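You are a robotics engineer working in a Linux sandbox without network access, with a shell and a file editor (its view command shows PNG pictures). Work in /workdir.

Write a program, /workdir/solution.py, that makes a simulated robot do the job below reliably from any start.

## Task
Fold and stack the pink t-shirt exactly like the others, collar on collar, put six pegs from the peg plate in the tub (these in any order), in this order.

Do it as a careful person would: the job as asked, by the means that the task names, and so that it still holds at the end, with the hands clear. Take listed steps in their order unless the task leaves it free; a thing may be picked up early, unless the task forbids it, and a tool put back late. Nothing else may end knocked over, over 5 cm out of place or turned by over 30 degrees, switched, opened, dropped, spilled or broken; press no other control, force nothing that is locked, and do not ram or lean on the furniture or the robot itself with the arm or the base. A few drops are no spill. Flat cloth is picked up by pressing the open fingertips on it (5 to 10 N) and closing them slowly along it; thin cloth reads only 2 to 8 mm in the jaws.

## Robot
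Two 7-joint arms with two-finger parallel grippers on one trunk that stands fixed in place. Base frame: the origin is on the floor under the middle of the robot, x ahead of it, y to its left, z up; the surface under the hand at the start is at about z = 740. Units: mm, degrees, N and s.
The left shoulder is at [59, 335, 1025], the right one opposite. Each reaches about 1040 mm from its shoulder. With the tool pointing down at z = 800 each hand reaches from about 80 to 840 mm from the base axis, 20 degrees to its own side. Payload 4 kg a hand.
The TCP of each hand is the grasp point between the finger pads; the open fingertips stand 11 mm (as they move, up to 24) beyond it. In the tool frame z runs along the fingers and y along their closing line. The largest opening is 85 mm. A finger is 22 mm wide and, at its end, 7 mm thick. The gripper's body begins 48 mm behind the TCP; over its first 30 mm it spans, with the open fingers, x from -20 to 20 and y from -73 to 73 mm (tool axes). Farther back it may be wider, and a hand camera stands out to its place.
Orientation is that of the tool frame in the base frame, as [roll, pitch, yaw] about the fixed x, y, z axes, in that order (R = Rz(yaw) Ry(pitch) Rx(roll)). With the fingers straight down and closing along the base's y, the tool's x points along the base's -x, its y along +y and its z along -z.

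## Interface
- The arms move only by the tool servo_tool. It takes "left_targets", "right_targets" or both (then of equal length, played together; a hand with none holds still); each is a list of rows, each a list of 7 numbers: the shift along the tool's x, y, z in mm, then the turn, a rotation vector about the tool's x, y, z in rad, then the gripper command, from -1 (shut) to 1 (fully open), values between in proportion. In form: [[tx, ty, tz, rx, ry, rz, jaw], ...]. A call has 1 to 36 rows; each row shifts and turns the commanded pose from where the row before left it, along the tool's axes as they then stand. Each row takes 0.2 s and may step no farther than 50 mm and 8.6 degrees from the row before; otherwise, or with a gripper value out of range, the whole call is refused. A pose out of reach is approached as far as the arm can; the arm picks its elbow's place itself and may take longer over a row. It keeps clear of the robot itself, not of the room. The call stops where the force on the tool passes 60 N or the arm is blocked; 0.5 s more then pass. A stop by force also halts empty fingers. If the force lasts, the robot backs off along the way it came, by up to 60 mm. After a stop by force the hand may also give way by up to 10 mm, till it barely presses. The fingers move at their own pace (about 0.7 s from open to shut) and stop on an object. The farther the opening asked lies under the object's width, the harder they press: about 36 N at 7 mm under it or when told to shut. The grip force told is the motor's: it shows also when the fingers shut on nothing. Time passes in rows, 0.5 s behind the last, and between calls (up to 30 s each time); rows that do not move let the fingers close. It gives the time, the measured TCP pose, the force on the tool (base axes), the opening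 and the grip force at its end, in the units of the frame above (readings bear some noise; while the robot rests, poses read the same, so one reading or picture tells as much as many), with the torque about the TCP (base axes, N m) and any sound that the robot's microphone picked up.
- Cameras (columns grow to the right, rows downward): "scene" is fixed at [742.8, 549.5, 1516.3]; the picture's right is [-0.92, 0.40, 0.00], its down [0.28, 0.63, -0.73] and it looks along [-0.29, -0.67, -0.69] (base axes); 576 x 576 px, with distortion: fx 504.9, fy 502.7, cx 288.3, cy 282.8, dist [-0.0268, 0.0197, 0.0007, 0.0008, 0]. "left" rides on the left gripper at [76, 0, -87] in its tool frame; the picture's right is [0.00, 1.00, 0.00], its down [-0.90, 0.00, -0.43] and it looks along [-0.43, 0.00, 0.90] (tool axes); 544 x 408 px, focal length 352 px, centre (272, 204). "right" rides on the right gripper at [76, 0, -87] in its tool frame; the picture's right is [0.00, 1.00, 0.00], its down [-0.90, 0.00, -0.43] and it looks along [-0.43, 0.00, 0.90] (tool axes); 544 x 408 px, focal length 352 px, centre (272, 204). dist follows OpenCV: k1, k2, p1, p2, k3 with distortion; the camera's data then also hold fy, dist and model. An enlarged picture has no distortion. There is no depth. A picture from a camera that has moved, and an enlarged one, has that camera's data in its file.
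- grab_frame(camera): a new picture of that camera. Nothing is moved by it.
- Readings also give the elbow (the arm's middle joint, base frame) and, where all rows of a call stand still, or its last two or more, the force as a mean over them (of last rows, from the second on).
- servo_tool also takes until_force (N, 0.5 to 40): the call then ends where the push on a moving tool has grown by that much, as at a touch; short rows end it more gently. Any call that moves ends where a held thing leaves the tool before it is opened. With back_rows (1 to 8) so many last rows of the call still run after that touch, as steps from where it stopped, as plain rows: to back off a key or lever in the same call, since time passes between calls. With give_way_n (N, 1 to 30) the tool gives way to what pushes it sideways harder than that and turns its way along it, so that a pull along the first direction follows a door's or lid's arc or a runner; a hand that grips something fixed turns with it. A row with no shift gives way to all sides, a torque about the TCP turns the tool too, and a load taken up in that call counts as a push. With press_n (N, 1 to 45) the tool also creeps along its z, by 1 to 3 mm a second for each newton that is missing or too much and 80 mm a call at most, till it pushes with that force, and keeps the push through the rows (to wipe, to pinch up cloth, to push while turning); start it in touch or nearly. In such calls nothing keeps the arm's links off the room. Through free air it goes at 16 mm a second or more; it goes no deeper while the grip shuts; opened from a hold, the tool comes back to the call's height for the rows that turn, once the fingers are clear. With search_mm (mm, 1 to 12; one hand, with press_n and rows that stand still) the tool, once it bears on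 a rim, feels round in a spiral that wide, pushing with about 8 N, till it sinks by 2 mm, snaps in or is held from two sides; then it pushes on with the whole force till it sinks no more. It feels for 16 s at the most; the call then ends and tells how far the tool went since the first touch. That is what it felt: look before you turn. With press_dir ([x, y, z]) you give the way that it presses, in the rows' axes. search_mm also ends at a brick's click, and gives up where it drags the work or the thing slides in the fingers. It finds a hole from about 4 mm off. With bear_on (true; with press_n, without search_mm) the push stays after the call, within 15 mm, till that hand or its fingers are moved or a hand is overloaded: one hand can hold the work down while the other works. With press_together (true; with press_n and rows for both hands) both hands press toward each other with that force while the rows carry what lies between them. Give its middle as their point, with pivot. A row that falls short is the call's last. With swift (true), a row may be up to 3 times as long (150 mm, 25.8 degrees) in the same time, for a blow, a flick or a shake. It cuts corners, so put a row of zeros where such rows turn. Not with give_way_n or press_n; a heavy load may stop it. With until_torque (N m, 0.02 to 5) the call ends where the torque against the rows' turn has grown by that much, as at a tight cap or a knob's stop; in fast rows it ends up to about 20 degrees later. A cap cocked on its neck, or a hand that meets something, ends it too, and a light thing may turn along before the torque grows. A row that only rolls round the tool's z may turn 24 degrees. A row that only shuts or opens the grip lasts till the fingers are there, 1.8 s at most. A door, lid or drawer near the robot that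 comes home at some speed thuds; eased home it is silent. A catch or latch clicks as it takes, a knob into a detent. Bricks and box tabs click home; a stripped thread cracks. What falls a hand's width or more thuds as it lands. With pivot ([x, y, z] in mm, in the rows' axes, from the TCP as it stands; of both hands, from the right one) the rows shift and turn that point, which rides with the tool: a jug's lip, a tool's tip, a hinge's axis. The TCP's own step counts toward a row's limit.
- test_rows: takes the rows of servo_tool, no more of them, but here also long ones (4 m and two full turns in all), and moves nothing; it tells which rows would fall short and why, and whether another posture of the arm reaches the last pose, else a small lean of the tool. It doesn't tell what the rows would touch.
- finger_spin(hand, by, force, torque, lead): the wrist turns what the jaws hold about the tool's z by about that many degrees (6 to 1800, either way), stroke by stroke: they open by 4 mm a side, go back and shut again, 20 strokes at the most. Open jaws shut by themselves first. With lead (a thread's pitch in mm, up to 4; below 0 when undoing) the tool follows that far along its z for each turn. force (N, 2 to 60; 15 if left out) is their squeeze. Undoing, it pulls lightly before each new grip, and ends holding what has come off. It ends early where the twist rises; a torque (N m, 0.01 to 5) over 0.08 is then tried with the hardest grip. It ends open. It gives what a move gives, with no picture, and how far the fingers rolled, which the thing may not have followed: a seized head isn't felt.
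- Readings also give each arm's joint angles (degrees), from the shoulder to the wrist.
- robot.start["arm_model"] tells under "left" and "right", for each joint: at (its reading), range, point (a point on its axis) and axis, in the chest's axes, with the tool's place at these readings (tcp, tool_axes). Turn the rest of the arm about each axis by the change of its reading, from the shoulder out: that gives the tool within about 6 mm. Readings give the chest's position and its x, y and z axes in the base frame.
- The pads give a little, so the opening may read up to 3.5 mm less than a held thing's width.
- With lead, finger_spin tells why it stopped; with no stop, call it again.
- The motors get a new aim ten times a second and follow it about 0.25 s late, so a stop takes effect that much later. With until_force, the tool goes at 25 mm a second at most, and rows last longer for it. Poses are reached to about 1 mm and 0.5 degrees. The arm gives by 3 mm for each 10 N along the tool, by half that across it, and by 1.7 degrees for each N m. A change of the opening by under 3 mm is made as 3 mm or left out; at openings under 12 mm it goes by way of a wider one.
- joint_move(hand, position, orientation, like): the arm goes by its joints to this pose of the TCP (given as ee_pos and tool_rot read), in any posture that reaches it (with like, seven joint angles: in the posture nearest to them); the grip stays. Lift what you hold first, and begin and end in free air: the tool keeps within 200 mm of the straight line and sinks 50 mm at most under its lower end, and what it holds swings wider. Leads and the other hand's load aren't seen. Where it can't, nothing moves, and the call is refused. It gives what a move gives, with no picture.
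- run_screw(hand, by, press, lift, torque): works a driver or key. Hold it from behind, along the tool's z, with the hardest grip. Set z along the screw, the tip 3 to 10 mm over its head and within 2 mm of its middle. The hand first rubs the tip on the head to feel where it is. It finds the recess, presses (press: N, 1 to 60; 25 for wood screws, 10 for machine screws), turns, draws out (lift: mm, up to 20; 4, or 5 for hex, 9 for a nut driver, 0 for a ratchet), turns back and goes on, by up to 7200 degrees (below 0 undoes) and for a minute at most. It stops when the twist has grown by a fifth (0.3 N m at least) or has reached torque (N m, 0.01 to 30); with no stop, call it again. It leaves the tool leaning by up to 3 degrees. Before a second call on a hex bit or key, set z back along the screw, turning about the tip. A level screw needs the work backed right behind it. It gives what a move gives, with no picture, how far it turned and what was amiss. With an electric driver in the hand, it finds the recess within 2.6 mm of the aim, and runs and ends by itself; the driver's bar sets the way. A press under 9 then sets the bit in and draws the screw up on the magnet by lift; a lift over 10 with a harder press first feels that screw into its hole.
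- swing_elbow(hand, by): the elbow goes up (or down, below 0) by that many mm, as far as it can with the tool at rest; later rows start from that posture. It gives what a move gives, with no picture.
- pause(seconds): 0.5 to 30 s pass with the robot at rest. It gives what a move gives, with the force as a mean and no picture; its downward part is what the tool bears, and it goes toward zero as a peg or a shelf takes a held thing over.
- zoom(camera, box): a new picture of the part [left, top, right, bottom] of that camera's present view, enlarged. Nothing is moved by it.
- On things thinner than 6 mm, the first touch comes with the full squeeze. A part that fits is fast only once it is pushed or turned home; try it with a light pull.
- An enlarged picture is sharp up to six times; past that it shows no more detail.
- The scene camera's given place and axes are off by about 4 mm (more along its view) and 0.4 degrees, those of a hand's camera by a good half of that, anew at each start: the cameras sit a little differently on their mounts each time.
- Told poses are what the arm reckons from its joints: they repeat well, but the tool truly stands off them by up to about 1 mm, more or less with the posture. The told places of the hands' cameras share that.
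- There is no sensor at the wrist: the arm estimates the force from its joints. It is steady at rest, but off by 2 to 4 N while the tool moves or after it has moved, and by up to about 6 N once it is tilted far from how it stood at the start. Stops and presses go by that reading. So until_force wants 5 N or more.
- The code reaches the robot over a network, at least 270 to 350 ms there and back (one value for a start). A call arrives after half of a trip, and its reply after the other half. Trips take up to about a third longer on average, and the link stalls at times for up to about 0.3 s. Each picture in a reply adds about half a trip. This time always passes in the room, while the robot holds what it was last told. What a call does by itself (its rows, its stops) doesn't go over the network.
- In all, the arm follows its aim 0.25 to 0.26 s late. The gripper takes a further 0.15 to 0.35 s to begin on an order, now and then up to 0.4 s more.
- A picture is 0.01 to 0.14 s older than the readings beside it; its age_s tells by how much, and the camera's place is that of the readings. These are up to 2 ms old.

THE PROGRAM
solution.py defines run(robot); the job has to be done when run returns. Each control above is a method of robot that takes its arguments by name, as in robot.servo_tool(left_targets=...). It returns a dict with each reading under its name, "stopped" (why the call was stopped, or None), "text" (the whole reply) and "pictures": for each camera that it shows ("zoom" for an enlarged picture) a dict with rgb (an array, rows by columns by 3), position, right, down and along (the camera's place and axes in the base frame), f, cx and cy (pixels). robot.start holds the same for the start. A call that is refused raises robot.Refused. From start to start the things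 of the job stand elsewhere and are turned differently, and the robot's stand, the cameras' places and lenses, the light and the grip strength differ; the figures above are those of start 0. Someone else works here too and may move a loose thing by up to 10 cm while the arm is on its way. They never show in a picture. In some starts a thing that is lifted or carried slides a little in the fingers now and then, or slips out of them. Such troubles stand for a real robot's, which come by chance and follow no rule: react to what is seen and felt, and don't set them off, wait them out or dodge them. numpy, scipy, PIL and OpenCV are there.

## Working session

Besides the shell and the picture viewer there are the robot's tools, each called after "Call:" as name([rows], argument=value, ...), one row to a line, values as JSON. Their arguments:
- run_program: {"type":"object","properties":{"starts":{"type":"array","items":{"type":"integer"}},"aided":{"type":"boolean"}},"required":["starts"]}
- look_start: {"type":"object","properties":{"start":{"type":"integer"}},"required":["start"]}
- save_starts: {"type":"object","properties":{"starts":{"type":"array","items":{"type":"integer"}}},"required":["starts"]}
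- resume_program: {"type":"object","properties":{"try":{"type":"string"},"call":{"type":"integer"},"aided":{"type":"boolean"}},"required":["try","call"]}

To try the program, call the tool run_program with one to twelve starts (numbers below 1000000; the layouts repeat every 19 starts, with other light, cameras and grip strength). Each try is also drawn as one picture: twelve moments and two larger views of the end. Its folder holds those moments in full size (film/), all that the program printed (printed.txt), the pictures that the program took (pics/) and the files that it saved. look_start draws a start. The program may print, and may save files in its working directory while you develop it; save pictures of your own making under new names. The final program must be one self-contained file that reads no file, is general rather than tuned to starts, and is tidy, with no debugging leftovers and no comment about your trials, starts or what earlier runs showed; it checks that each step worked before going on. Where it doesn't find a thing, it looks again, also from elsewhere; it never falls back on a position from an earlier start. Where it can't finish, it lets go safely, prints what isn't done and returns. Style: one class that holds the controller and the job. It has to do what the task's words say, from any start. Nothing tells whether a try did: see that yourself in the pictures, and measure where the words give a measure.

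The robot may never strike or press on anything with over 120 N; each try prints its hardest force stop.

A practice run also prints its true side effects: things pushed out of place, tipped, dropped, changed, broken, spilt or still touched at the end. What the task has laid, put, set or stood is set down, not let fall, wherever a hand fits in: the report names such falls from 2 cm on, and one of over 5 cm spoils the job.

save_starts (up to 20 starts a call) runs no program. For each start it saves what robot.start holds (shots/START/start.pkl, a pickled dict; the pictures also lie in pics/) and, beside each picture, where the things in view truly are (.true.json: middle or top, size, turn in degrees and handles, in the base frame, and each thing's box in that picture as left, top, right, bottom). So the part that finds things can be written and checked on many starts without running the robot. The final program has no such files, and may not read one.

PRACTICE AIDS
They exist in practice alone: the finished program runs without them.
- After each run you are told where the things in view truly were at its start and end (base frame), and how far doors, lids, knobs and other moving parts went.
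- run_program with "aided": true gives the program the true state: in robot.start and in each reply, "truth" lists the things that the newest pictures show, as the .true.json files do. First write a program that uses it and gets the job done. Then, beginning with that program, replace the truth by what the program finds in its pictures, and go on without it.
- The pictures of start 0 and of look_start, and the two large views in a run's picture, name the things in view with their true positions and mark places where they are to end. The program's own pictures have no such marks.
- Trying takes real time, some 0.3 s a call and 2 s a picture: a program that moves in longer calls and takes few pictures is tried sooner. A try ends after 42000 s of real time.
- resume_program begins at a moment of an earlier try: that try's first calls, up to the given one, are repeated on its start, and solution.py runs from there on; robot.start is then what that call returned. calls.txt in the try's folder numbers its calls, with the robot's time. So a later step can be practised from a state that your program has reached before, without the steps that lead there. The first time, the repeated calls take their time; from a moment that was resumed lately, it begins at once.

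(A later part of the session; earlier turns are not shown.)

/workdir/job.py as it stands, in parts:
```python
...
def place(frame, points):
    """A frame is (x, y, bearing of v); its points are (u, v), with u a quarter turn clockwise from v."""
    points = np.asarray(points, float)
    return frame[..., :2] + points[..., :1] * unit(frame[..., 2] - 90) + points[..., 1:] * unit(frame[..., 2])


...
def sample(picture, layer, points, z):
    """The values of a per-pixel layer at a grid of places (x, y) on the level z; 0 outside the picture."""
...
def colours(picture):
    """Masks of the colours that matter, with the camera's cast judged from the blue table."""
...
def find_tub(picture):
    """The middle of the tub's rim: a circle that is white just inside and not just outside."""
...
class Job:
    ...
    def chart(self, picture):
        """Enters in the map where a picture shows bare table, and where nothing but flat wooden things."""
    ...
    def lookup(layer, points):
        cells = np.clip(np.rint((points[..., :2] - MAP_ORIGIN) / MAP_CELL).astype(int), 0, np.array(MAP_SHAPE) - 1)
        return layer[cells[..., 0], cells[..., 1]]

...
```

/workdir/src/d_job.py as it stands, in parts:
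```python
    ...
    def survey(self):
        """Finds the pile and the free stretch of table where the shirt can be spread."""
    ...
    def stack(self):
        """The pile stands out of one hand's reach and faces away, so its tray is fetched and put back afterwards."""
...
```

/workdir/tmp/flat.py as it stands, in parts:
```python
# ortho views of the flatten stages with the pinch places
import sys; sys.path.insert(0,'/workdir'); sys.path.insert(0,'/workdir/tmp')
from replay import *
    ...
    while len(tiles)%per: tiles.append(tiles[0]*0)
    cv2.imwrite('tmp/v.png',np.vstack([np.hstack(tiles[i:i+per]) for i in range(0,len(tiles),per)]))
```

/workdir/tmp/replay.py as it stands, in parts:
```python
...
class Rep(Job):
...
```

Call:
run_program(starts=[401,409,429,402,448,413,406,412,407,411,408,414])

```text
start 401: the program ran to its end; ended at 896 s after 299 calls; force stops 0; side effects: none; picture: runs/041_start401/film.png
truly, at the start (base frame, mm): pink t-shirt middle [784.0, 12.0, 772.0], its own corners (two of the hem, then the upper outer ends) [[863.0, 19.0, 741.0], [791.0, 9.0, 741.0], [732.0, 109.0, 741.0], [842.0, -63.0, 741.0]], the middle of its top edge [700.0, 32.0, 745.0], 21% lying open; peg middle [317.0, -100.0, 752.0], turned -17.0 degrees; tub top [597.0, 16.0, 744.0], turned 7.0 degrees; peg middle [348.0, 10.0, 752.0], turned 164.0 degrees; peg middle [374.0, 81.0, 752.0], turned 160.0 degrees; peg middle [323.0, -62.0, 752.0], turned 157.0 degrees; peg middle [343.0, -29.0, 752.0], turned -20.0 degrees; peg middle [368.0, 43.0, 752.0], turned -22.0 degrees; grooved post middle [550.0, 315.0, 829.0], turned -90.0 degrees; grooved post middle [550.0, 365.0, 829.0], turned -90.0 degrees; grooved post middle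 [550.0, 415.0, 829.0], turned -90.0 degrees; corner knob middle [470.0, 310.0, 752.0], turned -90.0 degrees; corner knob middle [470.0, 365.0, 752.0], turned -90.0 degrees; top frame middle [350.0, 320.0, 745.0], turned -90.0 degrees; corner knob middle [470.0, 420.0, 752.0], turned -90.0 degrees; tub middle [597.0, 16.0, 778.0], turned 7.0 degrees
truly, at the end (base frame, mm): pink t-shirt middle [456.0, -312.0, 749.0], its own corners (two of the hem, then the upper outer ends) [[318.0, -491.0, 748.0], [514.0, -494.0, 742.0], [526.0, -310.0, 742.0], [300.0, -160.0, 761.0]], the middle of its top edge [509.0, -145.0, 742.0], 71% lying open; peg middle [317.0, -99.0, 752.0], turned -14.0 degrees; tub top [596.0, 19.0, 744.0], turned 5.0 degrees; peg middle [348.0, 10.0, 752.0], turned 164.0 degrees; peg middle [374.0, 81.0, 752.0], turned 160.0 degrees; peg middle [323.0, -62.0, 752.0], turned 157.0 degrees; peg middle [343.0, -29.0, 752.0], turned -20.0 degrees; peg middle [368.0, 43.0, 752.0], turned -22.0 degrees; grooved post middle [550.0, 315.0, 829.0], turned -90.0 degrees; grooved post middle [550.0, 365.0, 829.0], turned -90.0 degrees; grooved post middle [550.0, 415.0, 829.0], turned -90.0 degrees
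EXC

start 409: the program ran to its end; ended at 244 s after 79 calls; force stops 0; side effects: none; picture: runs/041_start409/film.png
truly, at the start (base frame, mm): pink t-shirt middle [749.0, 424.0, 772.0], its own corners (two of the hem, then the upper outer ends) [[828.0, 427.0, 741.0], [756.0, 420.0, 741.0], [701.0, 523.0, 741.0], [803.0, 346.0, 741.0]], the middle of its top edge [665.0, 447.0, 745.0], 21% lying open; peg middle [369.0, 451.0, 752.0], turned -34.0 degrees; tub top [552.0, 426.0, 744.0], turned 1.0 degrees; peg middle [292.0, 320.0, 752.0], turned -31.0 degrees; peg middle [331.0, 385.0, 752.0], turned -27.0 degrees; peg middle [305.0, 356.0, 752.0], turned 147.0 degrees; peg middle [382.0, 487.0, 752.0], turned 152.0 degrees; peg middle [343.0, 422.0, 752.0], turned 149.0 degrees; tub middle [552.0, 426.0, 778.0], turned 1.0 degrees; grooved post middle [500.0, 765.0, 829.0], turned -90.0 degrees; folded blue t-shirt middle [364.0, -213.0, 775.0], turned -89.0 degrees; folded yellow t-shirt middle [374.0, -209.0, 754.0], turned -91.0 degrees; clothes tray middle [369.0, -208.0, 746.0], turned -90.0 degrees; peg plate middle [337.0, 403.0, 745.0], turned 149.0 degrees; grooved post middle [500.0, 815.0, 829.0], turned -90.0 degrees; corner knob middle [420.0, 760.0, 752.0], turned -90.0 degrees
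truly, at the end (base frame, mm): pink t-shirt middle [420.0, 127.0, 745.0], its own corners (two of the hem, then the upper outer ends) [[239.0, -48.0, 753.0], [197.0, 219.0, 754.0], [489.0, 364.0, 755.0], [581.0, -13.0, 757.0]], the middle of its top edge [616.0, 167.0, 742.0], 91% lying open; peg middle [369.0, 451.0, 752.0], turned -34.0 degrees; tub top [552.0, 426.0, 744.0], turned 1.0 degrees; peg middle [292.0, 320.0, 752.0], turned -31.0 degrees; peg middle [331.0, 385.0, 752.0], turned -27.0 degrees; peg middle [305.0, 356.0, 752.0], turned 147.0 degrees; peg middle [382.0, 487.0, 752.0], turned 152.0 degrees; peg middle [343.0, 422.0, 752.0], turned 149.0 degrees; folded blue t-shirt middle [362.0, -218.0, 775.0], turned -87.0 degrees; folded yellow t-shirt middle [373.0, -212.0, 754.0], turned -90.0 degrees; clothes tray middle [367.0, -213.0, 746.0], turned -88.0 degrees

start 429: the program ran to its end; ended at 459 s after 147 calls; force stops 0; side effects: none; picture: runs/041_start429/film.png
truly, at the start (base frame, mm): pink t-shirt middle [843.0, -286.0, 772.0], its own corners (two of the hem, then the upper outer ends) [[919.0, -264.0, 741.0], [851.0, -288.0, 741.0], [772.0, -202.0, 741.0], [915.0, -349.0, 741.0]], the middle of its top edge [757.0, -284.0, 745.0], 20% lying open; peg middle [405.0, -319.0, 752.0], turned 13.0 degrees; peg middle [391.0, -244.0, 752.0], turned 10.0 degrees; peg middle [362.0, -133.0, 752.0], turned -170.0 degrees; peg middle [376.0, -208.0, 752.0], turned -166.0 degrees; peg middle [390.0, -283.0, 752.0], turned -173.0 degrees; peg middle [377.0, -169.0, 752.0], turned 8.0 degrees; top frame middle [400.0, 70.0, 745.0], turned -90.0 degrees; grooved post middle [600.0, 65.0, 829.0], turned -90.0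 degrees; corner knob middle [520.0, 60.0, 752.0], turned -90.0 degrees; grooved post middle [600.0, 115.0, 829.0], turned -90.0 degrees; peg plate middle [384.0, -226.0, 745.0], turned 10.0 degrees; corner knob middle [520.0, 115.0, 752.0], turned -90.0 degrees; grooved post middle [600.0, 165.0, 829.0], turned -90.0 degrees; corner knob middle [520.0, 170.0, 752.0], turned -90.0 degrees; tub middle [636.0, -279.0, 778.0], turned -5.0 degrees
truly, at the end (base frame, mm): pink t-shirt middle [508.0, -557.0, 745.0], its own corners (two of the hem, then the upper outer ends) [[355.0, -758.0, 746.0], [264.0, -498.0, 745.0], [582.0, -402.0, 769.0], [680.0, -656.0, 757.0]], the middle of its top edge [698.0, -491.0, 742.0], 86% lying open; peg middle [405.0, -319.0, 752.0], turned 13.0 degrees; tub top [636.0, -279.0, 744.0], turned -5.0 degrees; peg middle [391.0, -244.0, 752.0], turned 10.0 degrees; peg middle [362.0, -133.0, 752.0], turned -170.0 degrees; peg middle [376.0, -208.0, 752.0], turned -166.0 degrees; peg middle [390.0, -283.0, 752.0], turned -173.0 degrees; peg middle [377.0, -169.0, 752.0], turned 8.0 degrees; grooved post middle [600.0, 165.0, 829.0], turned -90.0 degrees; grooved post middle [600.0, 115.0, 829.0], turned -90.0 degrees; grooved post middle [600.0, 65.0, 829.0], turned -90.0 degrees; corner knob middle [520.0, 170.0, 752.0], turned -90.0 degrees; corner knob middle [520.0, 115.0, 752.0], turned -90.0 degrees; top frame middle [400.0, 70.0, 745.0], turned -90.0 degrees

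start 402: the program ran to its end; ended at 663 s after 213 calls; force stops 0; side effects: none; picture: runs/041_start402/film.png
truly, at the start (base frame, mm): pink t-shirt middle [829.0, 50.0, 772.0], its own corners (two of the hem, then the upper outer ends) [[908.0, 52.0, 741.0], [835.0, 46.0, 741.0], [782.0, 150.0, 741.0], [881.0, -29.0, 741.0]], the middle of its top edge [746.0, 75.0, 745.0], 20% lying open; peg middle [448.0, -13.0, 752.0], turned 7.0 degrees; tub top [640.0, 90.0, 744.0], turned 3.0 degrees; peg middle [452.0, -88.0, 752.0], turned 3.0 degrees; peg middle [434.0, 101.0, 752.0], turned -174.0 degrees; peg middle [438.0, 25.0, 752.0], turned -177.0 degrees; peg middle [442.0, -51.0, 752.0], turned -179.0 degrees; peg middle [444.0, 63.0, 752.0], turned 0.0 degrees; grooved post middle [600.0, 365.0, 829.0], turned -90.0 degrees; grooved post middle [600.0, 415.0, 829.0], turned -90.0 degrees; corner knob middle [520.0, 360.0, 752.0], turned -90.0 degrees; grooved post middle [600.0, 465.0, 829.0], turned -90.0 degrees; top frame middle [400.0, 370.0, 745.0], turned -90.0 degrees; corner knob middle [520.0, 415.0, 752.0], turned -90.0 degrees; peg plate middle [443.0, 6.0, 745.0], turned -177.0 degrees; tub middle [640.0, 90.0, 778.0], turned 3.0 degrees
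truly, at the end (base frame, mm): pink t-shirt middle [515.0, -315.0, 744.0], its own corners (two of the hem, then the upper outer ends) [[319.0, -473.0, 754.0], [302.0, -202.0, 749.0], [600.0, -66.0, 751.0], [656.0, -520.0, 752.0]], the middle of its top edge [713.0, -296.0, 742.0], 95% lying open; peg middle [456.0, -8.0, 752.0], turned 10.0 degrees; tub top [640.0, 90.0, 744.0], turned 3.0 degrees; peg middle [464.0, -85.0, 752.0], turned 4.0 degrees; peg middle [436.0, 104.0, 752.0], turned -171.0 degrees; peg middle [444.0, 29.0, 752.0], turned -174.0 degrees; peg middle [452.0, -47.0, 752.0], turned -176.0 degrees; peg middle [448.0, 67.0, 752.0], turned 3.0 degrees; grooved post middle [600.0, 365.0, 829.0], turned -90.0 degrees; grooved post middle [600.0, 415.0, 829.0], turned -90.0 degrees; corner knob middle [520.0, 360.0, 752.0], turned -90.0 degrees; top frame middle [400.0, 370.0, 745.0], turned -90.0 degrees; grooved post middle [600.0, 465.0, 829.0], turned -90.0 degrees; corner knob middle [520.0, 415.0, 752.0], turned -90.0 degrees

start 448: the program ran to its end; ended at 927 s after 291 calls; force stops 0; side effects: none; picture: runs/041_start448/film.png
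truly, at the start (base frame, mm): pink t-shirt middle [843.0, -286.0, 772.0], its own corners (two of the hem, then the upper outer ends) [[919.0, -264.0, 741.0], [851.0, -288.0, 741.0], [772.0, -202.0, 741.0], [915.0, -349.0, 741.0]], the middle of its top edge [757.0, -284.0, 745.0], 20% lying open; peg middle [405.0, -319.0, 752.0], turned 13.0 degrees; tub top [636.0, -279.0, 744.0], turned -5.0 degrees; peg middle [391.0, -244.0, 752.0], turned 10.0 degrees; peg middle [362.0, -133.0, 752.0], turned -170.0 degrees; peg middle [376.0, -208.0, 752.0], turned -166.0 degrees; peg middle [390.0, -283.0, 752.0], turned -173.0 degrees; peg middle [377.0, -169.0, 752.0], turned 8.0 degrees; top frame middle [400.0, 70.0, 745.0], turned -90.0 degrees; grooved post middle [600.0, 65.0, 829.0], turned -90.0 degrees; corner knob middle [520.0, 60.0, 752.0], turned -90.0 degrees; grooved post middle [600.0, 115.0, 829.0], turned -90.0 degrees; corner knob middle [520.0, 115.0, 752.0], turned -90.0 degrees; peg plate middle [384.0, -226.0, 745.0], turned 10.0 degrees; grooved post middle [600.0, 165.0, 829.0], turned -90.0 degrees; tub middle [636.0, -279.0, 778.0], turned -5.0 degrees
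truly, at the end (base frame, mm): pink t-shirt middle [376.0, -549.0, 739.0], its own corners (two of the hem, then the upper outer ends) [[507.0, -355.0, 742.0], [609.0, -620.0, 749.0], [346.0, -770.0, 754.0], [261.0, -428.0, 624.0]], the middle of its top edge [357.0, -532.0, 749.0], 64% lying open; peg middle [405.0, -319.0, 752.0], turned 13.0 degrees; tub top [636.0, -279.0, 744.0], turned -5.0 degrees; peg middle [391.0, -244.0, 752.0], turned 10.0 degrees; peg middle [362.0, -133.0, 752.0], turned -170.0 degrees; peg middle [376.0, -208.0, 752.0], turned -166.0 degrees; peg middle [390.0, -283.0, 752.0], turned -173.0 degrees; peg middle [377.0, -169.0, 752.0], turned 8.0 degrees; grooved post middle [600.0, 165.0, 829.0], turned -90.0 degrees
EXC

start 413: the program ran to its end; ended at 258 s after 84 calls; force stops 0; side effects: none; picture: runs/041_start413/film.png
truly, at the start (base frame, mm): pink t-shirt middle [864.0, 110.0, 772.0], its own corners (two of the hem, then the upper outer ends) [[943.0, 112.0, 741.0], [870.0, 106.0, 741.0], [818.0, 211.0, 741.0], [916.0, 31.0, 741.0]], the middle of its top edge [781.0, 136.0, 745.0], 20% lying open; peg middle [496.0, 196.0, 752.0], turned 135.0 degrees; tub top [646.0, 45.0, 744.0], turned -8.0 degrees; peg middle [443.0, 142.0, 752.0], turned 139.0 degrees; peg middle [389.0, 88.0, 752.0], turned 132.0 degrees; peg middle [368.0, 56.0, 752.0], turned -42.0 degrees; peg middle [421.0, 109.0, 752.0], turned -45.0 degrees; peg middle [475.0, 163.0, 752.0], turned -47.0 degrees; grooved post middle [600.0, 415.0, 829.0], turned -90.0 degrees; grooved post middle [600.0, 465.0, 829.0], turned -90.0 degrees; corner knob middle [520.0, 410.0, 752.0], turned -90.0 degrees; peg plate middle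 [432.0, 126.0, 745.0], turned -45.0 degrees; top frame middle [400.0, 420.0, 745.0], turned -90.0 degrees; corner knob middle [520.0, 465.0, 752.0], turned -90.0 degrees; grooved post middle [600.0, 515.0, 829.0], turned -90.0 degrees; corner knob middle [520.0, 520.0, 752.0], turned -90.0 degrees
truly, at the end (base frame, mm): pink t-shirt middle [515.0, -274.0, 745.0], its own corners (two of the hem, then the upper outer ends) [[305.0, -421.0, 756.0], [327.0, -147.0, 759.0], [629.0, -64.0, 748.0], [637.0, -488.0, 748.0]], the middle of its top edge [717.0, -269.0, 743.0], 93% lying open; peg middle [496.0, 196.0, 752.0], turned 135.0 degrees; tub top [646.0, 45.0, 744.0], turned -8.0 degrees; peg middle [443.0, 142.0, 752.0], turned 139.0 degrees; peg middle [389.0, 88.0, 752.0], turned 132.0 degrees; peg middle [368.0, 56.0, 752.0], turned -42.0 degrees; peg middle [421.0, 109.0, 752.0], turned -45.0 degrees; peg middle [475.0, 163.0, 752.0], turned -47.0 degrees; grooved post middle [600.0, 415.0, 829.0], turned -90.0 degrees; grooved post middle [600.0, 465.0, 829.0], turned -90.0 degrees; peg plate middle [432.0, 126.0, 745.0], turned -45.0 degrees; corner knob middle [520.0, 410.0, 752.0], turned -90.0 degrees; top frame middle [400.0, 420.0, 745.0], turned -90.0 degrees

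start 406: the program ran to its end; ended at 473 s after 168 calls; force stops 1, the hardest at 174 N; side effects: peg tub was pushed out of place; picture: runs/041_start406/film.png
truly, at the start (base frame, mm): pink t-shirt middle [768.0, 307.0, 772.0], its own corners (two of the hem, then the upper outer ends) [[847.0, 314.0, 741.0], [775.0, 303.0, 741.0], [715.0, 403.0, 741.0], [826.0, 232.0, 741.0]], the middle of its top edge [684.0, 326.0, 745.0], 21% lying open; peg middle [321.0, 401.0, 752.0], turned -174.0 degrees; peg middle [349.0, 213.0, 752.0], turned 9.0 degrees; peg middle [333.0, 364.0, 752.0], turned 4.0 degrees; peg middle [341.0, 289.0, 752.0], turned 6.0 degrees; peg middle [329.0, 325.0, 752.0], turned -170.0 degrees; peg middle [337.0, 250.0, 752.0], turned -177.0 degrees; top frame middle [350.0, 620.0, 745.0], turned -90.0 degrees; grooved post middle [550.0, 615.0, 829.0], turned -90.0 degrees; corner knob middle [470.0, 610.0, 752.0], turned -90.0 degrees; grooved post middle [550.0, 665.0, 829.0], turned -90.0 degrees; corner knob middle [470.0, 665.0, 752.0], turned -90.0 degrees; grooved post middle [550.0, 715.0, 829.0], turned -90.0 degrees; peg plate middle [335.0, 307.0, 745.0], turned 6.0 degrees; corner knob middle [470.0, 720.0, 752.0], turned -90.0 degrees; tub middle [601.0, 249.0, 778.0], turned -1.0 degrees
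truly, at the end (base frame, mm): pink t-shirt middle [366.0, -381.0, 802.0], its own corners (two of the hem, then the upper outer ends) [[445.0, -367.0, 787.0], [298.0, -438.0, 800.0], [409.0, -319.0, 812.0], [398.0, -422.0, 790.0]], the middle of its top edge [505.0, -383.0, 787.0], 28% lying open; peg middle [321.0, 401.0, 752.0], turned -174.0 degrees; tub top [689.0, 251.0, 744.0], turned -21.0 degrees; peg middle [349.0, 213.0, 752.0], turned 9.0 degrees; peg middle [333.0, 364.0, 752.0], turned 4.0 degrees; peg middle [341.0, 289.0, 752.0], turned 6.0 degrees; peg middle [329.0, 325.0, 752.0], turned -170.0 degrees; peg middle [337.0, 250.0, 752.0], turned -177.0 degrees; folded blue t-shirt middle [405.0, -391.0, 775.0], turned -101.0 degrees; folded yellow t-shirt middle [414.0, -393.0, 754.0], turned -104.0 degrees; clothes tray middle [411.0, -387.0, 746.0], turned -102.0 degrees; peg plate middle [335.0, 307.0, 745.0], turned 6.0 degrees
Not done: squaring the pink shirt on the pile (an edge is 29 mm off)

start 412: the program ran to its end; ended at 409 s after 138 calls; force stops 0; side effects: none; picture: runs/041_start412/film.png
truly, at the start (base frame, mm): pink t-shirt middle [807.0, -11.0, 772.0], its own corners (two of the hem, then the upper outer ends) [[887.0, -12.0, 741.0], [814.0, -15.0, 741.0], [765.0, 91.0, 741.0], [857.0, -92.0, 741.0]], the middle of its top edge [725.0, 17.0, 745.0], 21% lying open; peg middle [386.0, 28.0, 752.0], turned 67.0 degrees; tub top [585.0, 0.0, 744.0], turned -5.0 degrees; peg middle [418.0, 5.0, 752.0], turned -116.0 degrees; peg middle [348.0, 35.0, 752.0], turned -109.0 degrees; peg middle [456.0, -2.0, 752.0], turned 70.0 degrees; peg middle [316.0, 58.0, 752.0], turned 65.0 degrees;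 peg middle [278.0, 66.0, 752.0], turned -113.0 degrees; grooved post middle [550.0, 315.0, 829.0], turned -90.0 degrees; grooved post middle [550.0, 365.0, 829.0], turned -90.0 degrees; grooved post middle [550.0, 415.0, 829.0], turned -90.0 degrees; corner knob middle [470.0, 310.0, 752.0], turned -90.0 degrees; corner knob middle [470.0, 365.0, 752.0], turned -90.0 degrees; top frame middle [350.0, 320.0, 745.0], turned -90.0 degrees; tub middle [585.0, 0.0, 778.0], turned -5.0 degrees; corner knob middle [470.0, 420.0, 752.0], turned -90.0 degrees
truly, at the end (base frame, mm): pink t-shirt middle [413.0, -695.0, 802.0], its own corners (two of the hem, then the upper outer ends) [[454.0, -668.0, 793.0], [490.0, -708.0, 794.0], [432.0, -629.0, 817.0], [487.0, -722.0, 800.0]], the middle of its top edge [537.0, -655.0, 787.0], 27% lying open; peg middle [386.0, 28.0, 752.0], turned 67.0 degrees; tub top [585.0, 0.0, 744.0], turned -5.0 degrees; peg middle [418.0, 5.0, 752.0], turned -116.0 degrees; peg middle [348.0, 35.0, 752.0], turned -109.0 degrees; peg middle [456.0, -2.0, 752.0], turned 70.0 degrees; peg middle [316.0, 58.0, 752.0], turned 65.0 degrees; peg middle [278.0, 66.0, 752.0], turned -113.0 degrees; grooved post middle [550.0, 315.0, 829.0], turned -90.0 degrees; grooved post middle [550.0, 365.0, 829.0], turned -90.0 degrees; folded yellow t-shirt middle [440.0, -679.0, 754.0], turned -73.0 degrees; clothes tray middle [435.0, -683.0, 746.0], turned -72.0 degrees; grooved post middle [550.0, 415.0, 829.0], turned -90.0 degrees; corner knob middle [470.0, 310.0, 752.0], turned -90.0 degrees; corner knob middle [470.0, 365.0, 752.0], turned -90.0 degrees; top frame middle [350.0, 320.0, 745.0], turned -90.0 degrees

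start 407: the program ran to its end; ended at 1121 s after 389 calls; force stops 0; side effects: none; picture: runs/041_start407/film.png
truly, at the start (base frame, mm): pink t-shirt middle [839.0, 166.0, 772.0], its own corners (two of the hem, then the upper outer ends) [[915.0, 189.0, 741.0], [847.0, 164.0, 741.0], [768.0, 250.0, 741.0], [911.0, 104.0, 741.0]], the middle of its top edge [752.0, 168.0, 745.0], 20% lying open; peg middle [439.0, 227.0, 752.0], turned 164.0 degrees; peg middle [414.0, 155.0, 752.0], turned 157.0 degrees; peg middle [409.0, 117.0, 752.0], turned -17.0 degrees; peg middle [460.0, 260.0, 752.0], turned -22.0 degrees; peg middle [465.0, 299.0, 752.0], turned 160.0 degrees; peg middle [434.0, 188.0, 752.0], turned -20.0 degrees; grooved post middle [600.0, 465.0, 829.0], turned -90.0 degrees; grooved post middle [600.0, 515.0, 829.0], turned -90.0 degrees; grooved post middle [600.0, 565.0, 829.0], turned -90.0 degrees; corner knob middle [520.0, 460.0, 752.0], turned -90.0 degrees; corner knob middle [520.0, 515.0, 752.0], turned -90.0 degrees; corner knob middle [520.0, 570.0, 752.0], turned -90.0 degrees; top frame middle [400.0, 470.0, 745.0], turned -90.0 degrees; peg plate middle [437.0, 208.0, 745.0], turned -20.0 degrees; tub middle [643.0, 143.0, 778.0], turned 10.0 degrees
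truly, at the end (base frame, mm): pink t-shirt middle [435.0, -515.0, 801.0], its own corners (two of the hem, then the upper outer ends) [[493.0, -491.0, 792.0], [502.0, -559.0, 796.0], [463.0, -463.0, 812.0], [462.0, -572.0, 803.0]], the middle of its top edge [568.0, -502.0, 787.0], 27% lying open; peg middle [439.0, 227.0, 752.0], turned 164.0 degrees; tub top [643.0, 143.0, 744.0], turned 10.0 degrees; peg middle [414.0, 155.0, 752.0], turned 157.0 degrees; peg middle [409.0, 117.0, 752.0], turned -17.0 degrees; peg middle [460.0, 260.0, 752.0], turned -22.0 degrees; peg middle [465.0, 299.0, 752.0], turned 160.0 degrees; peg middle [434.0, 188.0, 752.0], turned -20.0 degrees; folded blue t-shirt middle [455.0, -520.0, 775.0], turned -92.0 degrees; clothes tray middle [461.0, -516.0, 746.0], turned -93.0 degrees; peg plate middle [437.0, 208.0, 745.0], turned -20.0 degrees; grooved post middle [600.0, 465.0, 829.0], turned -90.0 degrees; grooved post middle [600.0, 515.0, 829.0], turned -90.0 degrees

start 411: the program ran to its end; ended at 838 s after 282 calls; force stops 0; side effects: none; picture: runs/041_start411/film.png
truly, at the start (base frame, mm): pink t-shirt middle [801.0, 7.0, 772.0], its own corners (two of the hem, then the upper outer ends) [[880.0, 3.0, 741.0], [807.0, 3.0, 741.0], [762.0, 110.0, 741.0], [848.0, -75.0, 741.0]], the middle of its top edge [720.0, 38.0, 745.0], 21% lying open; peg middle [438.0, -24.0, 752.0], turned -169.0 degrees; tub top [593.0, -9.0, 744.0], turned 0.0 degrees; peg middle [421.0, 89.0, 752.0], turned 10.0 degrees; peg middle [405.0, 125.0, 752.0], turned -164.0 degrees; peg middle [438.0, 15.0, 752.0], turned 17.0 degrees; peg middle [455.0, -59.0, 752.0], turned 13.0 degrees; peg middle [421.0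, 50.0, 752.0], turned -167.0 degrees; grooved post middle [550.0, 315.0, 829.0], turned -90.0 degrees; grooved post middle [550.0, 365.0, 829.0], turned -90.0 degrees; grooved post middle [550.0, 415.0, 829.0], turned -90.0 degrees; corner knob middle [470.0, 310.0, 752.0], turned -90.0 degrees; corner knob middle [470.0, 365.0, 752.0], turned -90.0 degrees; top frame middle [350.0, 320.0, 745.0], turned -90.0 degrees; corner knob middle [470.0, 420.0, 752.0], turned -90.0 degrees; peg plate middle [430.0, 33.0, 745.0], turned -167.0 degrees
truly, at the end (base frame, mm): pink t-shirt middle [424.0, -666.0, 803.0], its own corners (two of the hem, then the upper outer ends) [[491.0, -663.0, 796.0], [464.0, -748.0, 794.0], [489.0, -683.0, 812.0], [474.0, -705.0, 800.0]], the middle of its top edge [538.0, -719.0, 788.0], 27% lying open; peg middle [438.0, -24.0, 752.0], turned -169.0 degrees; tub top [593.0, -9.0, 744.0], turned 0.0 degrees; peg middle [421.0, 89.0, 752.0], turned 10.0 degrees; peg middle [405.0, 125.0, 752.0], turned -164.0 degrees; peg middle [438.0, 15.0, 752.0], turned 17.0 degrees; peg middle [455.0, -59.0, 752.0], turned 13.0 degrees; peg middle [421.0, 50.0, 752.0], turned -167.0 degrees; folded blue t-shirt middle [437.0, -675.0, 775.0], turned -115.0 degrees; grooved post middle [550.0, 315.0, 829.0], turned -90.0 degrees; folded yellow t-shirt middle [446.0, -671.0, 754.0], turned -118.0 degrees; grooved post middle [550.0, 365.0, 829.0], turned -90.0 degrees; clothes tray middle [443.0, -673.0, 746.0], turned -116.0 degrees; grooved post middle [550.0, 415.0, 829.0], turned -90.0 degrees; corner knob middle [470.0, 310.0, 752.0], turned -90.0 degrees; corner knob middle [470.0, 365.0, 752.0], turned -90.0 degrees

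start 408: the program ran to its end; ended at 416 s after 146 calls; force stops 0; side effects: none; picture: runs/041_start408/film.png
truly, at the start (base frame, mm): pink t-shirt middle [794.0, 75.0, 772.0], its own corners (two of the hem, then the upper outer ends) [[873.0, 68.0, 741.0], [800.0, 71.0, 741.0], [759.0, 180.0, 741.0], [837.0, -9.0, 741.0]], the middle of its top edge [714.0, 110.0, 745.0], 21% lying open; peg middle [371.0, 106.0, 752.0], turned -12.0 degrees; peg middle [345.0, -6.0, 752.0], turned 169.0 degrees; peg middle [347.0, -45.0, 752.0], turned -9.0 degrees; peg middle [359.0, 30.0, 752.0], turned -5.0 degrees; peg middle [369.0, 144.0, 752.0], turned 174.0 degrees; peg middle [357.0, 69.0, 752.0], turned 171.0 degrees; grooved post middle [550.0, 415.0, 829.0], turned -90.0 degrees; grooved post middle [550.0, 465.0, 829.0], turned -90.0 degrees; grooved post middle [550.0, 515.0, 829.0], turned -90.0 degrees; corner knob middle [470.0, 410.0, 752.0], turned -90.0 degrees; corner knob middle [470.0, 465.0, 752.0], turned -90.0 degrees; corner knob middle [470.0, 520.0, 752.0], turned -90.0 degrees; top frame middle [350.0, 420.0, 745.0], turned -90.0 degrees; tub middle [591.0, 47.0, 778.0], turned 4.0 degrees; leaflet middle [819.0, -290.0, 873.0], turned -90.0 degrees
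truly, at the end (base frame, mm): pink t-shirt middle [355.0, -658.0, 802.0], its own corners (two of the hem, then the upper outer ends) [[436.0, -612.0, 790.0], [415.0, -701.0, 807.0], [403.0, -608.0, 811.0], [394.0, -705.0, 806.0]], the middle of its top edge [480.0, -660.0, 787.0], 26% lying open; peg middle [371.0, 106.0, 752.0], turned -12.0 degrees; tub top [591.0, 47.0, 744.0], turned 4.0 degrees; peg middle [345.0, -6.0, 752.0], turned 169.0 degrees; peg middle [347.0, -45.0, 752.0], turned -9.0 degrees; peg middle [359.0, 30.0, 752.0], turned -5.0 degrees; peg middle [369.0, 144.0, 752.0], turned 174.0 degrees; peg middle [357.0, 69.0, 752.0], turned 171.0 degrees; folded blue t-shirt middle [384.0, -658.0, 775.0], turned -89.0 degrees; folded yellow t-shirt middle [394.0, -654.0, 754.0], turned -92.0 degrees; clothes tray middle [389.0, -653.0, 746.0], turned -90.0 degrees; grooved post middle [550.0, 415.0, 829.0], turned -90.0 degrees; grooved post middle [550.0, 465.0, 829.0], turned -90.0 degrees; corner knob middle [470.0, 410.0, 752.0], turned -90.0 degrees; grooved post middle [550.0, 515.0, 829.0], turned -90.0 degrees; top frame middle [350.0, 420.0, 745.0], turned -90.0 degrees

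start 414: the program ran to its end; ended at 412 s after 142 calls; force stops 0; side effects: none; picture: runs/041_start414/film.png
truly, at the start (base frame, mm): pink t-shirt middle [903.0, 109.0, 772.0], its own corners (two of the hem, then the upper outer ends) [[981.0, 100.0, 741.0], [909.0, 104.0, 741.0], [870.0, 214.0, 741.0], [944.0, 24.0, 741.0]], the middle of its top edge [823.0, 144.0, 745.0], 21% lying open; peg middle [420.0, 173.0, 752.0], turned 41.0 degrees; peg middle [524.0, 62.0, 752.0], turned 46.0 degrees; peg middle [472.0, 117.0, 752.0], turned 43.0 degrees; peg middle [388.0, 195.0, 752.0], turned -137.0 degrees; peg middle [492.0, 84.0, 752.0], turned -140.0 degrees; peg middle [440.0, 139.0, 752.0], turned -133.0 degrees; grooved post middle [650.0, 415.0, 829.0], turned -90.0 degrees; top frame middle [450.0, 420.0, 745.0], turned -90.0 degrees; corner knob middle [570.0, 410.0, 752.0], turned -90.0 degrees; peg plate middle [456.0, 128.0, 745.0], turned 43.0 degrees; grooved post middle [650.0, 465.0, 829.0], turned -90.0 degrees; corner knob middle [570.0, 465.0, 752.0], turned -90.0 degrees; grooved post middle [650.0, 515.0, 829.0], turned -90.0 degrees; tub middle [690.0, 129.0, 778.0], turned -9.0 degrees; corner knob middle [570.0, 520.0, 752.0], turned -90.0 degrees
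truly, at the end (base frame, mm): pink t-shirt middle [485.0, -581.0, 804.0], its own corners (two of the hem, then the upper outer ends) [[529.0, -550.0, 799.0], [535.0, -637.0, 795.0], [518.0, -531.0, 808.0], [542.0, -635.0, 789.0]], the middle of its top edge [615.0, -576.0, 787.0], 27% lying open; peg middle [420.0, 173.0, 752.0], turned 41.0 degrees; tub top [690.0, 129.0, 744.0], turned -9.0 degrees; peg middle [524.0, 62.0, 752.0], turned 46.0 degrees; peg middle [472.0, 117.0, 752.0], turned 43.0 degrees; peg middle [388.0, 195.0, 752.0], turned -137.0 degrees; peg middle [492.0, 84.0, 752.0], turned -140.0 degrees; peg middle [440.0, 139.0, 752.0], turned -133.0 degrees; folded blue t-shirt middle [507.0, -583.0, 775.0], turned -87.0 degrees; folded yellow t-shirt middle [519.0, -577.0, 754.0], turned -89.0 degrees; clothes tray middle [512.0, -578.0, 746.0], turned -88.0 degrees; grooved post middle [650.0, 415.0, 829.0], turned -90.0 degrees; peg plate middle [456.0, 128.0, 745.0], turned 43.0 degrees; top frame middle [450.0, 420.0, 745.0], turned -90.0 degrees; grooved post middle [650.0, 465.0, 829.0], turned -90.0 degrees
```

```bash
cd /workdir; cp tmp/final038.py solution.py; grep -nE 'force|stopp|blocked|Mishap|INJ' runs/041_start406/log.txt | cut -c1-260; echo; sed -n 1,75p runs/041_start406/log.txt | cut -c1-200
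```

```text
71: 58 1294 t170.4 se fold.fold_slee.pinch |r 547 170 768 F -1 2 1 o0.0 J 54 16 -12 -37 stopped in row 8 (right hand): the force on the tool passed its limit at 174 N (the readings are fro
84:    raise Mishap("the arm met something")
85:job.Mishap: the arm met something
176:> INJECT left

> K {}
{}
  1    6 t  9.1 jo survey.swing         |l 480 400 1309 F 0 -1 -1 o85.0 J -28 -9 -12 18 
  2   13 t 18.1 jo survey.swing         |r 479 -199 1309 F -1 1 -1 o85.0 J 15 -13 16 -26 
  3 PIC p00_survey 
  4 PIC p01_survey 
  5   17 t 20.6 se survey.see_pile.alone |l 480 400 1309 F 0 -1 -1 o85.0 J -28 -9 -12 18 |r 479 -200 1309 F -1 1 0 o85.0 J 15 -13 16 -26 
  6   19 t 23.0 se survey.see_pile.alone |l 432 260 1153 F -1 0 0 o85.0 J -19 -29 1 -11 |r 332 -388 1113 F 1 0 0 o85.0 J 11 18 5 5 
  7 PIC p02_survey 
  8   24 t 25.6 se survey.alone         |l 432 260 1153 F -1 0 0 o85.0 J -19 -29 1 -10 |r 333 -388 1114 F 1 0 -1 o85.0 J 11 18 5 5 
  9   26 t 28.0 se survey.alone         |l 432 408 1152 F 1 -1 -2 o85.0 J -27 -9 -8 19 |r 440 -92 1306 F -1 0 0 o0.0 J 26 -26 24 -42 
 10 PIC p03_survey 
 11   28 t 29.7 se survey.alone         |l 432 408 1152 F 1 -1 -2 o85.0 J -27 -9 -7 19 |r 440 -92 1306 F -1 -1 0 o0.0 J 25 -26 24 -42 
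 12   30 t 31.8 se survey.alone         |l 432 408 1152 F 1 -1 -2 o85.0 J -27 -9 -7 19 |r 440 -92 1306 F -1 -1 0 o84.7 J 26 -26 24 -42 
 13 PIC p04_survey 
 14   34 t 34.3 se draw_out_.alone      |l 432 408 1152 F 1 -1 -2 o85.0 J -27 -9 -7 19 |r 440 -92 1306 F -1 -1 -1 o84.7 J 26 -26 24 -42 
 15   37 t 36.7 se draw_out_.alone      |l 699 310 1102 F 0 -2 -1 o85.0 J -7 -17 12 -9 |r 432 -261 1152 F 0 -1 0 o84.7 J 4 -9 4 -14 
 16 PIC p05_draw_out_heap 
 17  188 t 45.4 se draw_out_            |l 766 313 824 F -1 -2 -2 o7.3 J 14 11 31 -58 
 18  253 t 48.0 se draw_out_.trail      |l 708 308 1130 F -1 -1 -2 o7.3 J 8 -3 22 -39 
 19  372 t 52.8 se draw_out_.trail      |l 369 -39 1105 F 1 -1 -2 o6.3 J 30 -36 16 28 
 20  435 t 55.6 se draw_out_.trail      |l 648 -40 810 F 0 0 0 o6.3 J 26 -27 25 50 
 21  463 t 58.3 se draw_out_.trail.let_go |l 649 -38 875 F 0 -2 -2 o70.3 J 23 -28 22 51 
 22  464 t 59.3 se see_shirt.alone      |l 648 -39 920 F 0 0 0 o70.0 J 21 -33 22 52 |r 432 -260 1152 F -1 0 0 o84.7 J 4 -9 4 -14 
 23  467 t 63.8 se see_shirt.alone      |l 431 455 1152 F 2 -1 -1 o85.0 J -33 -7 -9 27 |r 408 -45 1307 F -1 1 0 o84.7 J 33 -30 29 -51 
 24 PIC p06_see_shirt 
> touch {l[37 0.00 0.00] r[-5 0.00 -0.00]} 10
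 25  471 t 68.0 se lay_anew.spread.pinch |l 444 57 847 F -1 -1 0 o39.5 J 26 -13 10 -81 |r 478 -125 848 F 1 0 1 o39.9 J 12 -22 17 -46 
 26  492 t 72.0 se lay_anew.spread.pinch |l 444 58 785 F 0 -1 -1 o39.5 J 27 -12 13 -83 |r 478 -125 785 F -1 0 0 o39.9 J 14 -19 20 -48 
 27  578 t 75.7 se lay_anew.spread.pinch |l 451 49 766 F 1 0 7 o2.8 J 28 -11 13 -84 |r 481 -113 769 F -3 1 14 o3.8 J 16 -17 20 -49 
 28  654 t 78.7 se lay_anew.spread.lay_with_ |l 561 41 1182 F -1 -1 -2 o2.8 J 35 -8 23 -81 |r 563 -129 1181 F 0 0 -1 o3.8 J 17 -18 22 -42 
 29  758 t 84.3 se lay_anew.spread.lay_with_ |l 561 156 1181 F 0 -4 -3 o2.8 J 22 -6 15 -67 |r 562 -245 1181 F -1 1 -1 o3.8 J 2 -13 10 -22 
> spread 400 [0.40 -4 -3] [-1.00 1.20 -1.00]
 30  863 t 88.5 se lay_anew.spread.lay_with_ |l 269 101 779 F 0 0 0 o2.4 J 36 -15 24 -109 |r 270 -189 778 F 1 0 0 o3.5 J 30 -10 31 -74 
 31  904 t 90.6 se lay_anew.spread.lay_with_.let_go |l 250 119 843 F 0 -1 -1 o40.2 J 29 -23 15 -101 |r 252 -207 842 F 0 0 0 o39.5 J 19 -22 19 -61 
 32  905 t 91.8 se lay_anew.see_shirt.alone |l 250 119 920 F 0 1 -1 o40.2 J 23 -28 6 -91 |r 252 -207 920 F 0 0 -1 o39.5 J 12 -26 6 -47 
 33  908 t 95.6 se lay_anew.see_shirt.alone |l 431 455 1153 F -1 -2 0 o84.7 J 4 27 -6 24 |r 408 -45 1307 F -1 1 0 o85.0 J 31 -34 31 -52 
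 34 PIC p07_lay_anew 
> fit [-535 11 171] 34 32 129 hem 313 7
> touch {l[-45 0.00 -0.00] r[45 0.00 0.00]} 23
 35  912 t100.7 se lay_anew.turn_over.pinch |l 585 51 848 F 1 0 -1 o40.2 J 29 3 -3 19 |r 546 -239 848 F 0 -1 0 o39.9 J -7 -29 23 15 
 36  914 t104.0 se lay_anew.turn_over.pinch |l 584 52 784 F 0 0 0 o40.2 J 29 3 -3 19 |r 547 -239 784 F 0 0 1 o39.9 J -6 -26 27 12 
 37  940 t106.7 se lay_anew.turn_over.pinch |l 580 44 766 F 0 0 6 o2.8 J 30 3 -3 18 |r 541 -230 767 F -1 2 12 o3.5 J -4 -25 28 10 
 38 1029 t111.0 se lay_anew.turn_over.lay_with_ |l 687 96 1231 F -2 -2 -3 o2.8 J 23 -10 21 109 |r 687 -185 1231 F 0 1 0 o2.8 J -1 -50 43 106 
 39 1047 t112.0 se lay_anew.turn_over.lay_with_ |l 687 98 1231 F -2 -1 -2 o2.8 J 23 -10 20 109 |r 687 -187 1231 F -1 1 -1 o2.8 J -2 -50 43 106 
> spread 284 [-2 -1.40 -2] [-0.80 1.40 -1.30]
 40 1119 t117.2 se lay_anew.turn_over.lay_with_ |l 268 98 773 F 0 -1 -1 o2.8 J 35 -17 28 59 |r 269 -185 773 F 0 1 0 o2.8 J 11 -37 61 33 
 41 1141 t119.4 se lay_anew.turn_over.lay_with_.let_go |l 249 117 837 F 0 1 -1 o39.5 J 26 -28 20 66 |r 250 -203 836 F -1 1 -1 o39.9 J -4 -54 41 52 
 42 1142 t120.8 se lay_anew.see_shirt.alone |l 249 117 921 F 1 0 -1 o39.5 J 17 -36 8 78 |r 250 -204 920 F 1 0 -1 o39.9 J -32 -78 20 76 
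 43 1146 t125.8 se lay_anew.see_shirt.alone |l 431 457 1154 F 1 -1 0 o84.7 J -23 3 -8 27 |r 409 -45 1307 F 0 0 -1 o85.0 J -90 -77 -35 -12 
 44 1152 t133.9 jo lay_anew.see_shirt.alone.straighte.swing |r 408 -44 1307 F -3 0 0 o85.0 J 70 27 12 -41 
 45 PIC p08_lay_anew 
> fit [6 6 0.46] 4 3 2 hem 427 73
 46 PIC p09_dev 
> touch {r[51 0.00 0.00]} 8
 47 1156 t138.6 se fold.fold_hem_.pinch |r 261 101 848 F -1 -1 0 o39.5 J 70 9 -7 -8 
 48 1158 t141.9 se fold.fold_hem_.pinch |r 262 101 784 F -2 0 0 o39.5 J 70 7 -8 -7 
 49 1189 t145.1 se fold.fold_hem_.pinch |r 277 92 766 F -2 0 11 o4.5 J 67 6 -8 -5 
> hem tip [152 439] -39 held 131 413
 50 1243 t149.4 se fold.fold_hem_.carry_ove |r 282 -13 776 F 1 1 1 o4.5 J -6 -55 -33 -10 
 51 1272 t151.4 se fold.fold_hem_.carry_ove.let_go |r 282 -35 840 F 1 1 1 o27.6 J -6 -51 -42 -11 
 52 1274 t152.7 se fold.fold_hem_.carry_ove.track.see_shirt.alone |l 431 457 1154 F -1 -1 -1 o84.7 J -23 3 -8 27 |r 282 -36 920 F 0 0 -1 o27.6 J -11 -51 -34 -25 
 53 1275 t155.4 se fold.fold_hem_.carry_ove.track.see_shirt.alone |l 431 457 1154 F 0 0 0 o84.7 J -23 3 -8 27 |r 408 -44 1308 F -1 1 -1 o85.0 J 22 -51 38 -55 
 54 1278 t159.8 jo fold.fold_hem_.carry_ove.track.see_shirt.alone.straighte.swing |r 408 -44 1308 F -2 0 -1 o85.0 J 70 26 13 -41 
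 55 PIC p10_fold 
> track [-3 0.71 0.44]
> edges [167 235 197 112 87]
> touch {r[5 8 0.72]} 16
 56 1282 t164.4 se fold.fold_slee.pinch |r 546 184 848 F -1 0 -1 o40.9 J 54 16 -9 -39 
 57 1284 t168.0 se fold.fold_slee.pinch |r 547 185 791 F -2 -3 6 o40.9 J 55 17 -11 -38 
 58 1294 t170.4 se fold.fold_slee.pinch |r 547 170 768 F -1 2 1 o0.0 J 54 16 -12 -37 stopped in row 8 (right hand): the force on the tool passed its limit at 174 N (the readings are fro
RELEASE )
                       ~~~~~~~~~~~~~~~~^^^^^^^^^^^^^^^^^^^^^
  File "/workdir/job.py", line 909, in fold_sleeve
    self.pinch({self.folder: (place(self.frame, tip + (-13 * side, 4)), heading(self.frame, (-side, 0.1)), 0)}, slack=60)
```

View /workdir/runs/041_start406/film.png

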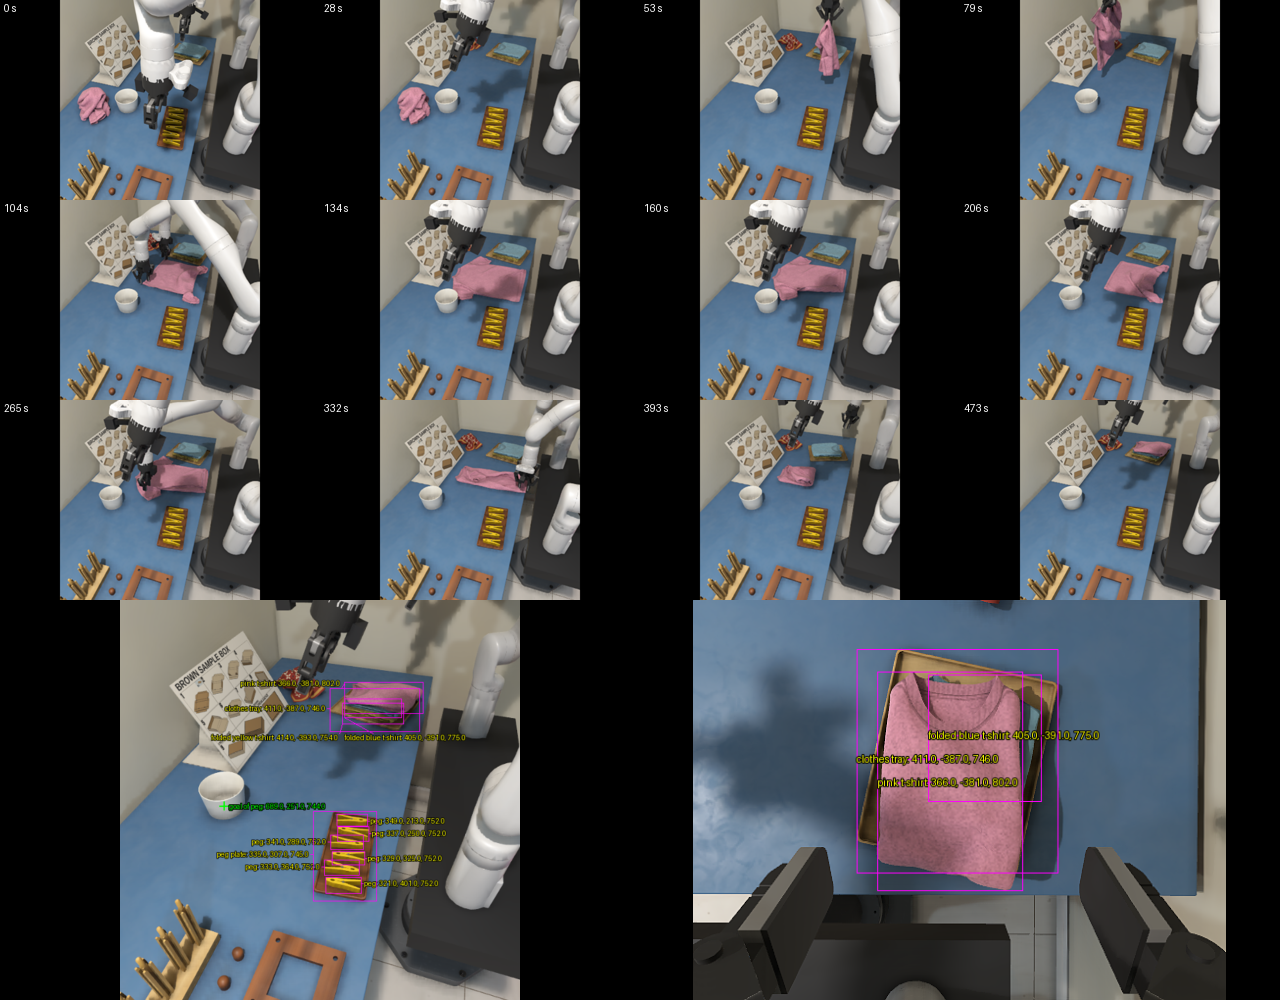

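```bash
cd /workdir; cat > tmp/map406.py <<'EOF'
import sys; sys.path.insert(0,'/workdir'); sys.path.insert(0,'/workdir/tmp')
from flat import *
r=sys.argv[1]; tub=np.array(list(map(float,sys.argv[2].split(','))))
P=lambda d:{k:(np.array(v) if isinstance(v,list) else v) for k,v in d['pic'].items()}
j=Rep('runs/'+r); T=[]
fr=np.r_[tub,180.]
g=place(fr,np.stack(np.meshgrid(np.linspace(200,-200,300),np.linspace(-200,200,300)),-1))
def mark(im,t):
    cv2.circle(im,(150,150),int(58*.75),(0,0,255),1); cv2.putText(im,t,(2,14),0,.5,(0,255,255),1); return im
for f in sorted(glob.glob(f'runs/{r}/p*survey.pkl')):
    p=P(pickle.load(open(f,'rb'))); j.chart(p); m=colours(p)
    im=np.dstack([sample(p,p['rgb'][...,c],g,TABLE) for c in (2,1,0)]).astype(np.uint8).copy()
    k=(np.dstack([sample(p,m['table'],g,TABLE),sample(p,m['white'],g,TABLE),sample(p,m['brown'],g,TABLE)])*255).astype(np.uint8).copy()
    h=np.dstack([np.clip(128+2*j.lookup(j.hand_room,g),0,255)*(j.lookup(j.hand_room,g)>0)]*3).astype(np.uint8).copy()
    T.append(np.vstack([mark(im,os.path.basename(f)),mark(k,'masks'),mark(h,'hand room')])); print(f,find_tub(p))
cv2.imwrite('tmp/v.png',np.hstack(T))
EOF
python3 tmp/map406.py 041_start406 601,249; sed -n 71p runs/041_start406/log.txt; sed -n 86,96p runs/041_start406/log.txt | cut -c1-170
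```

```text
runs/041_start406/p00_survey.pkl [600.3 250.9]
runs/041_start406/p01_survey.pkl None
runs/041_start406/p02_survey.pkl None
runs/041_start406/p03_survey.pkl [604.5 253.9]
runs/041_start406/p04_survey.pkl [604.5 255.1]
 58 1294 t170.4 se fold.fold_slee.pinch |r 547 170 768 F -1 2 1 o0.0 J 54 16 -12 -37 stopped in row 8 (right hand): the force on the tool passed its limit at 174 N (the readings are fro

 59 1322 t172.9 se fold.release.let_go  |l 432 456 1217 F -1 -1 -2 o30.1 J -22 3 -8 25 |r 546 170 830 F -1 1 0 o30.1 J 54 16 -11 -37 
 60 1323 t174.9 se see_shirt.alone      |l 432 457 1217 F -1 -1 -1 o30.1 J -22 3 -8 25 |r 547 171 919 F 0 1 1 o30.1 J 53 16 -10 -38 
 61 1325 t177.7 se see_shirt.alone      |l 432 456 1153 F -1 -1 -1 o85.0 J -22 3 -8 27 |r 407 -42 1307 F 1 0 -1 o85.0 J 68 22 14 -42 
 62 PIC p11_see_shirt 
> fit [1.20 12 2] 14 16 1.34 hem 255 22
 63 PIC p12_dev 
> touch {l[-3 24 -1.39] r[18 0.00 0.00]} 14
 64 1329 t183.1 se lay_anew.spread.pinch |l 546 180 848 F -1 -2 -1 o39.9 J 22 0 29 -45 |r 588 -249 848 F 0 0 0 o40.2 J 23 24 -19 24 
 65 1332 t187.2 se lay_anew.spread.pinch |l 545 178 785 F 0 0 -2 o39.9 J 29 10 30 -48 |r 589 -249 785 F 0 0 0 o40.2 J 21 21 -21 25 
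 66 1370 t190.4 se lay_anew.spread.pinch |l 546 166 768 F -1 -4 10 o4.9 J 32 12 29 -49 |r 587 -239 767 F -2 1 7 o3.8 J 22 20 -22 25 
```

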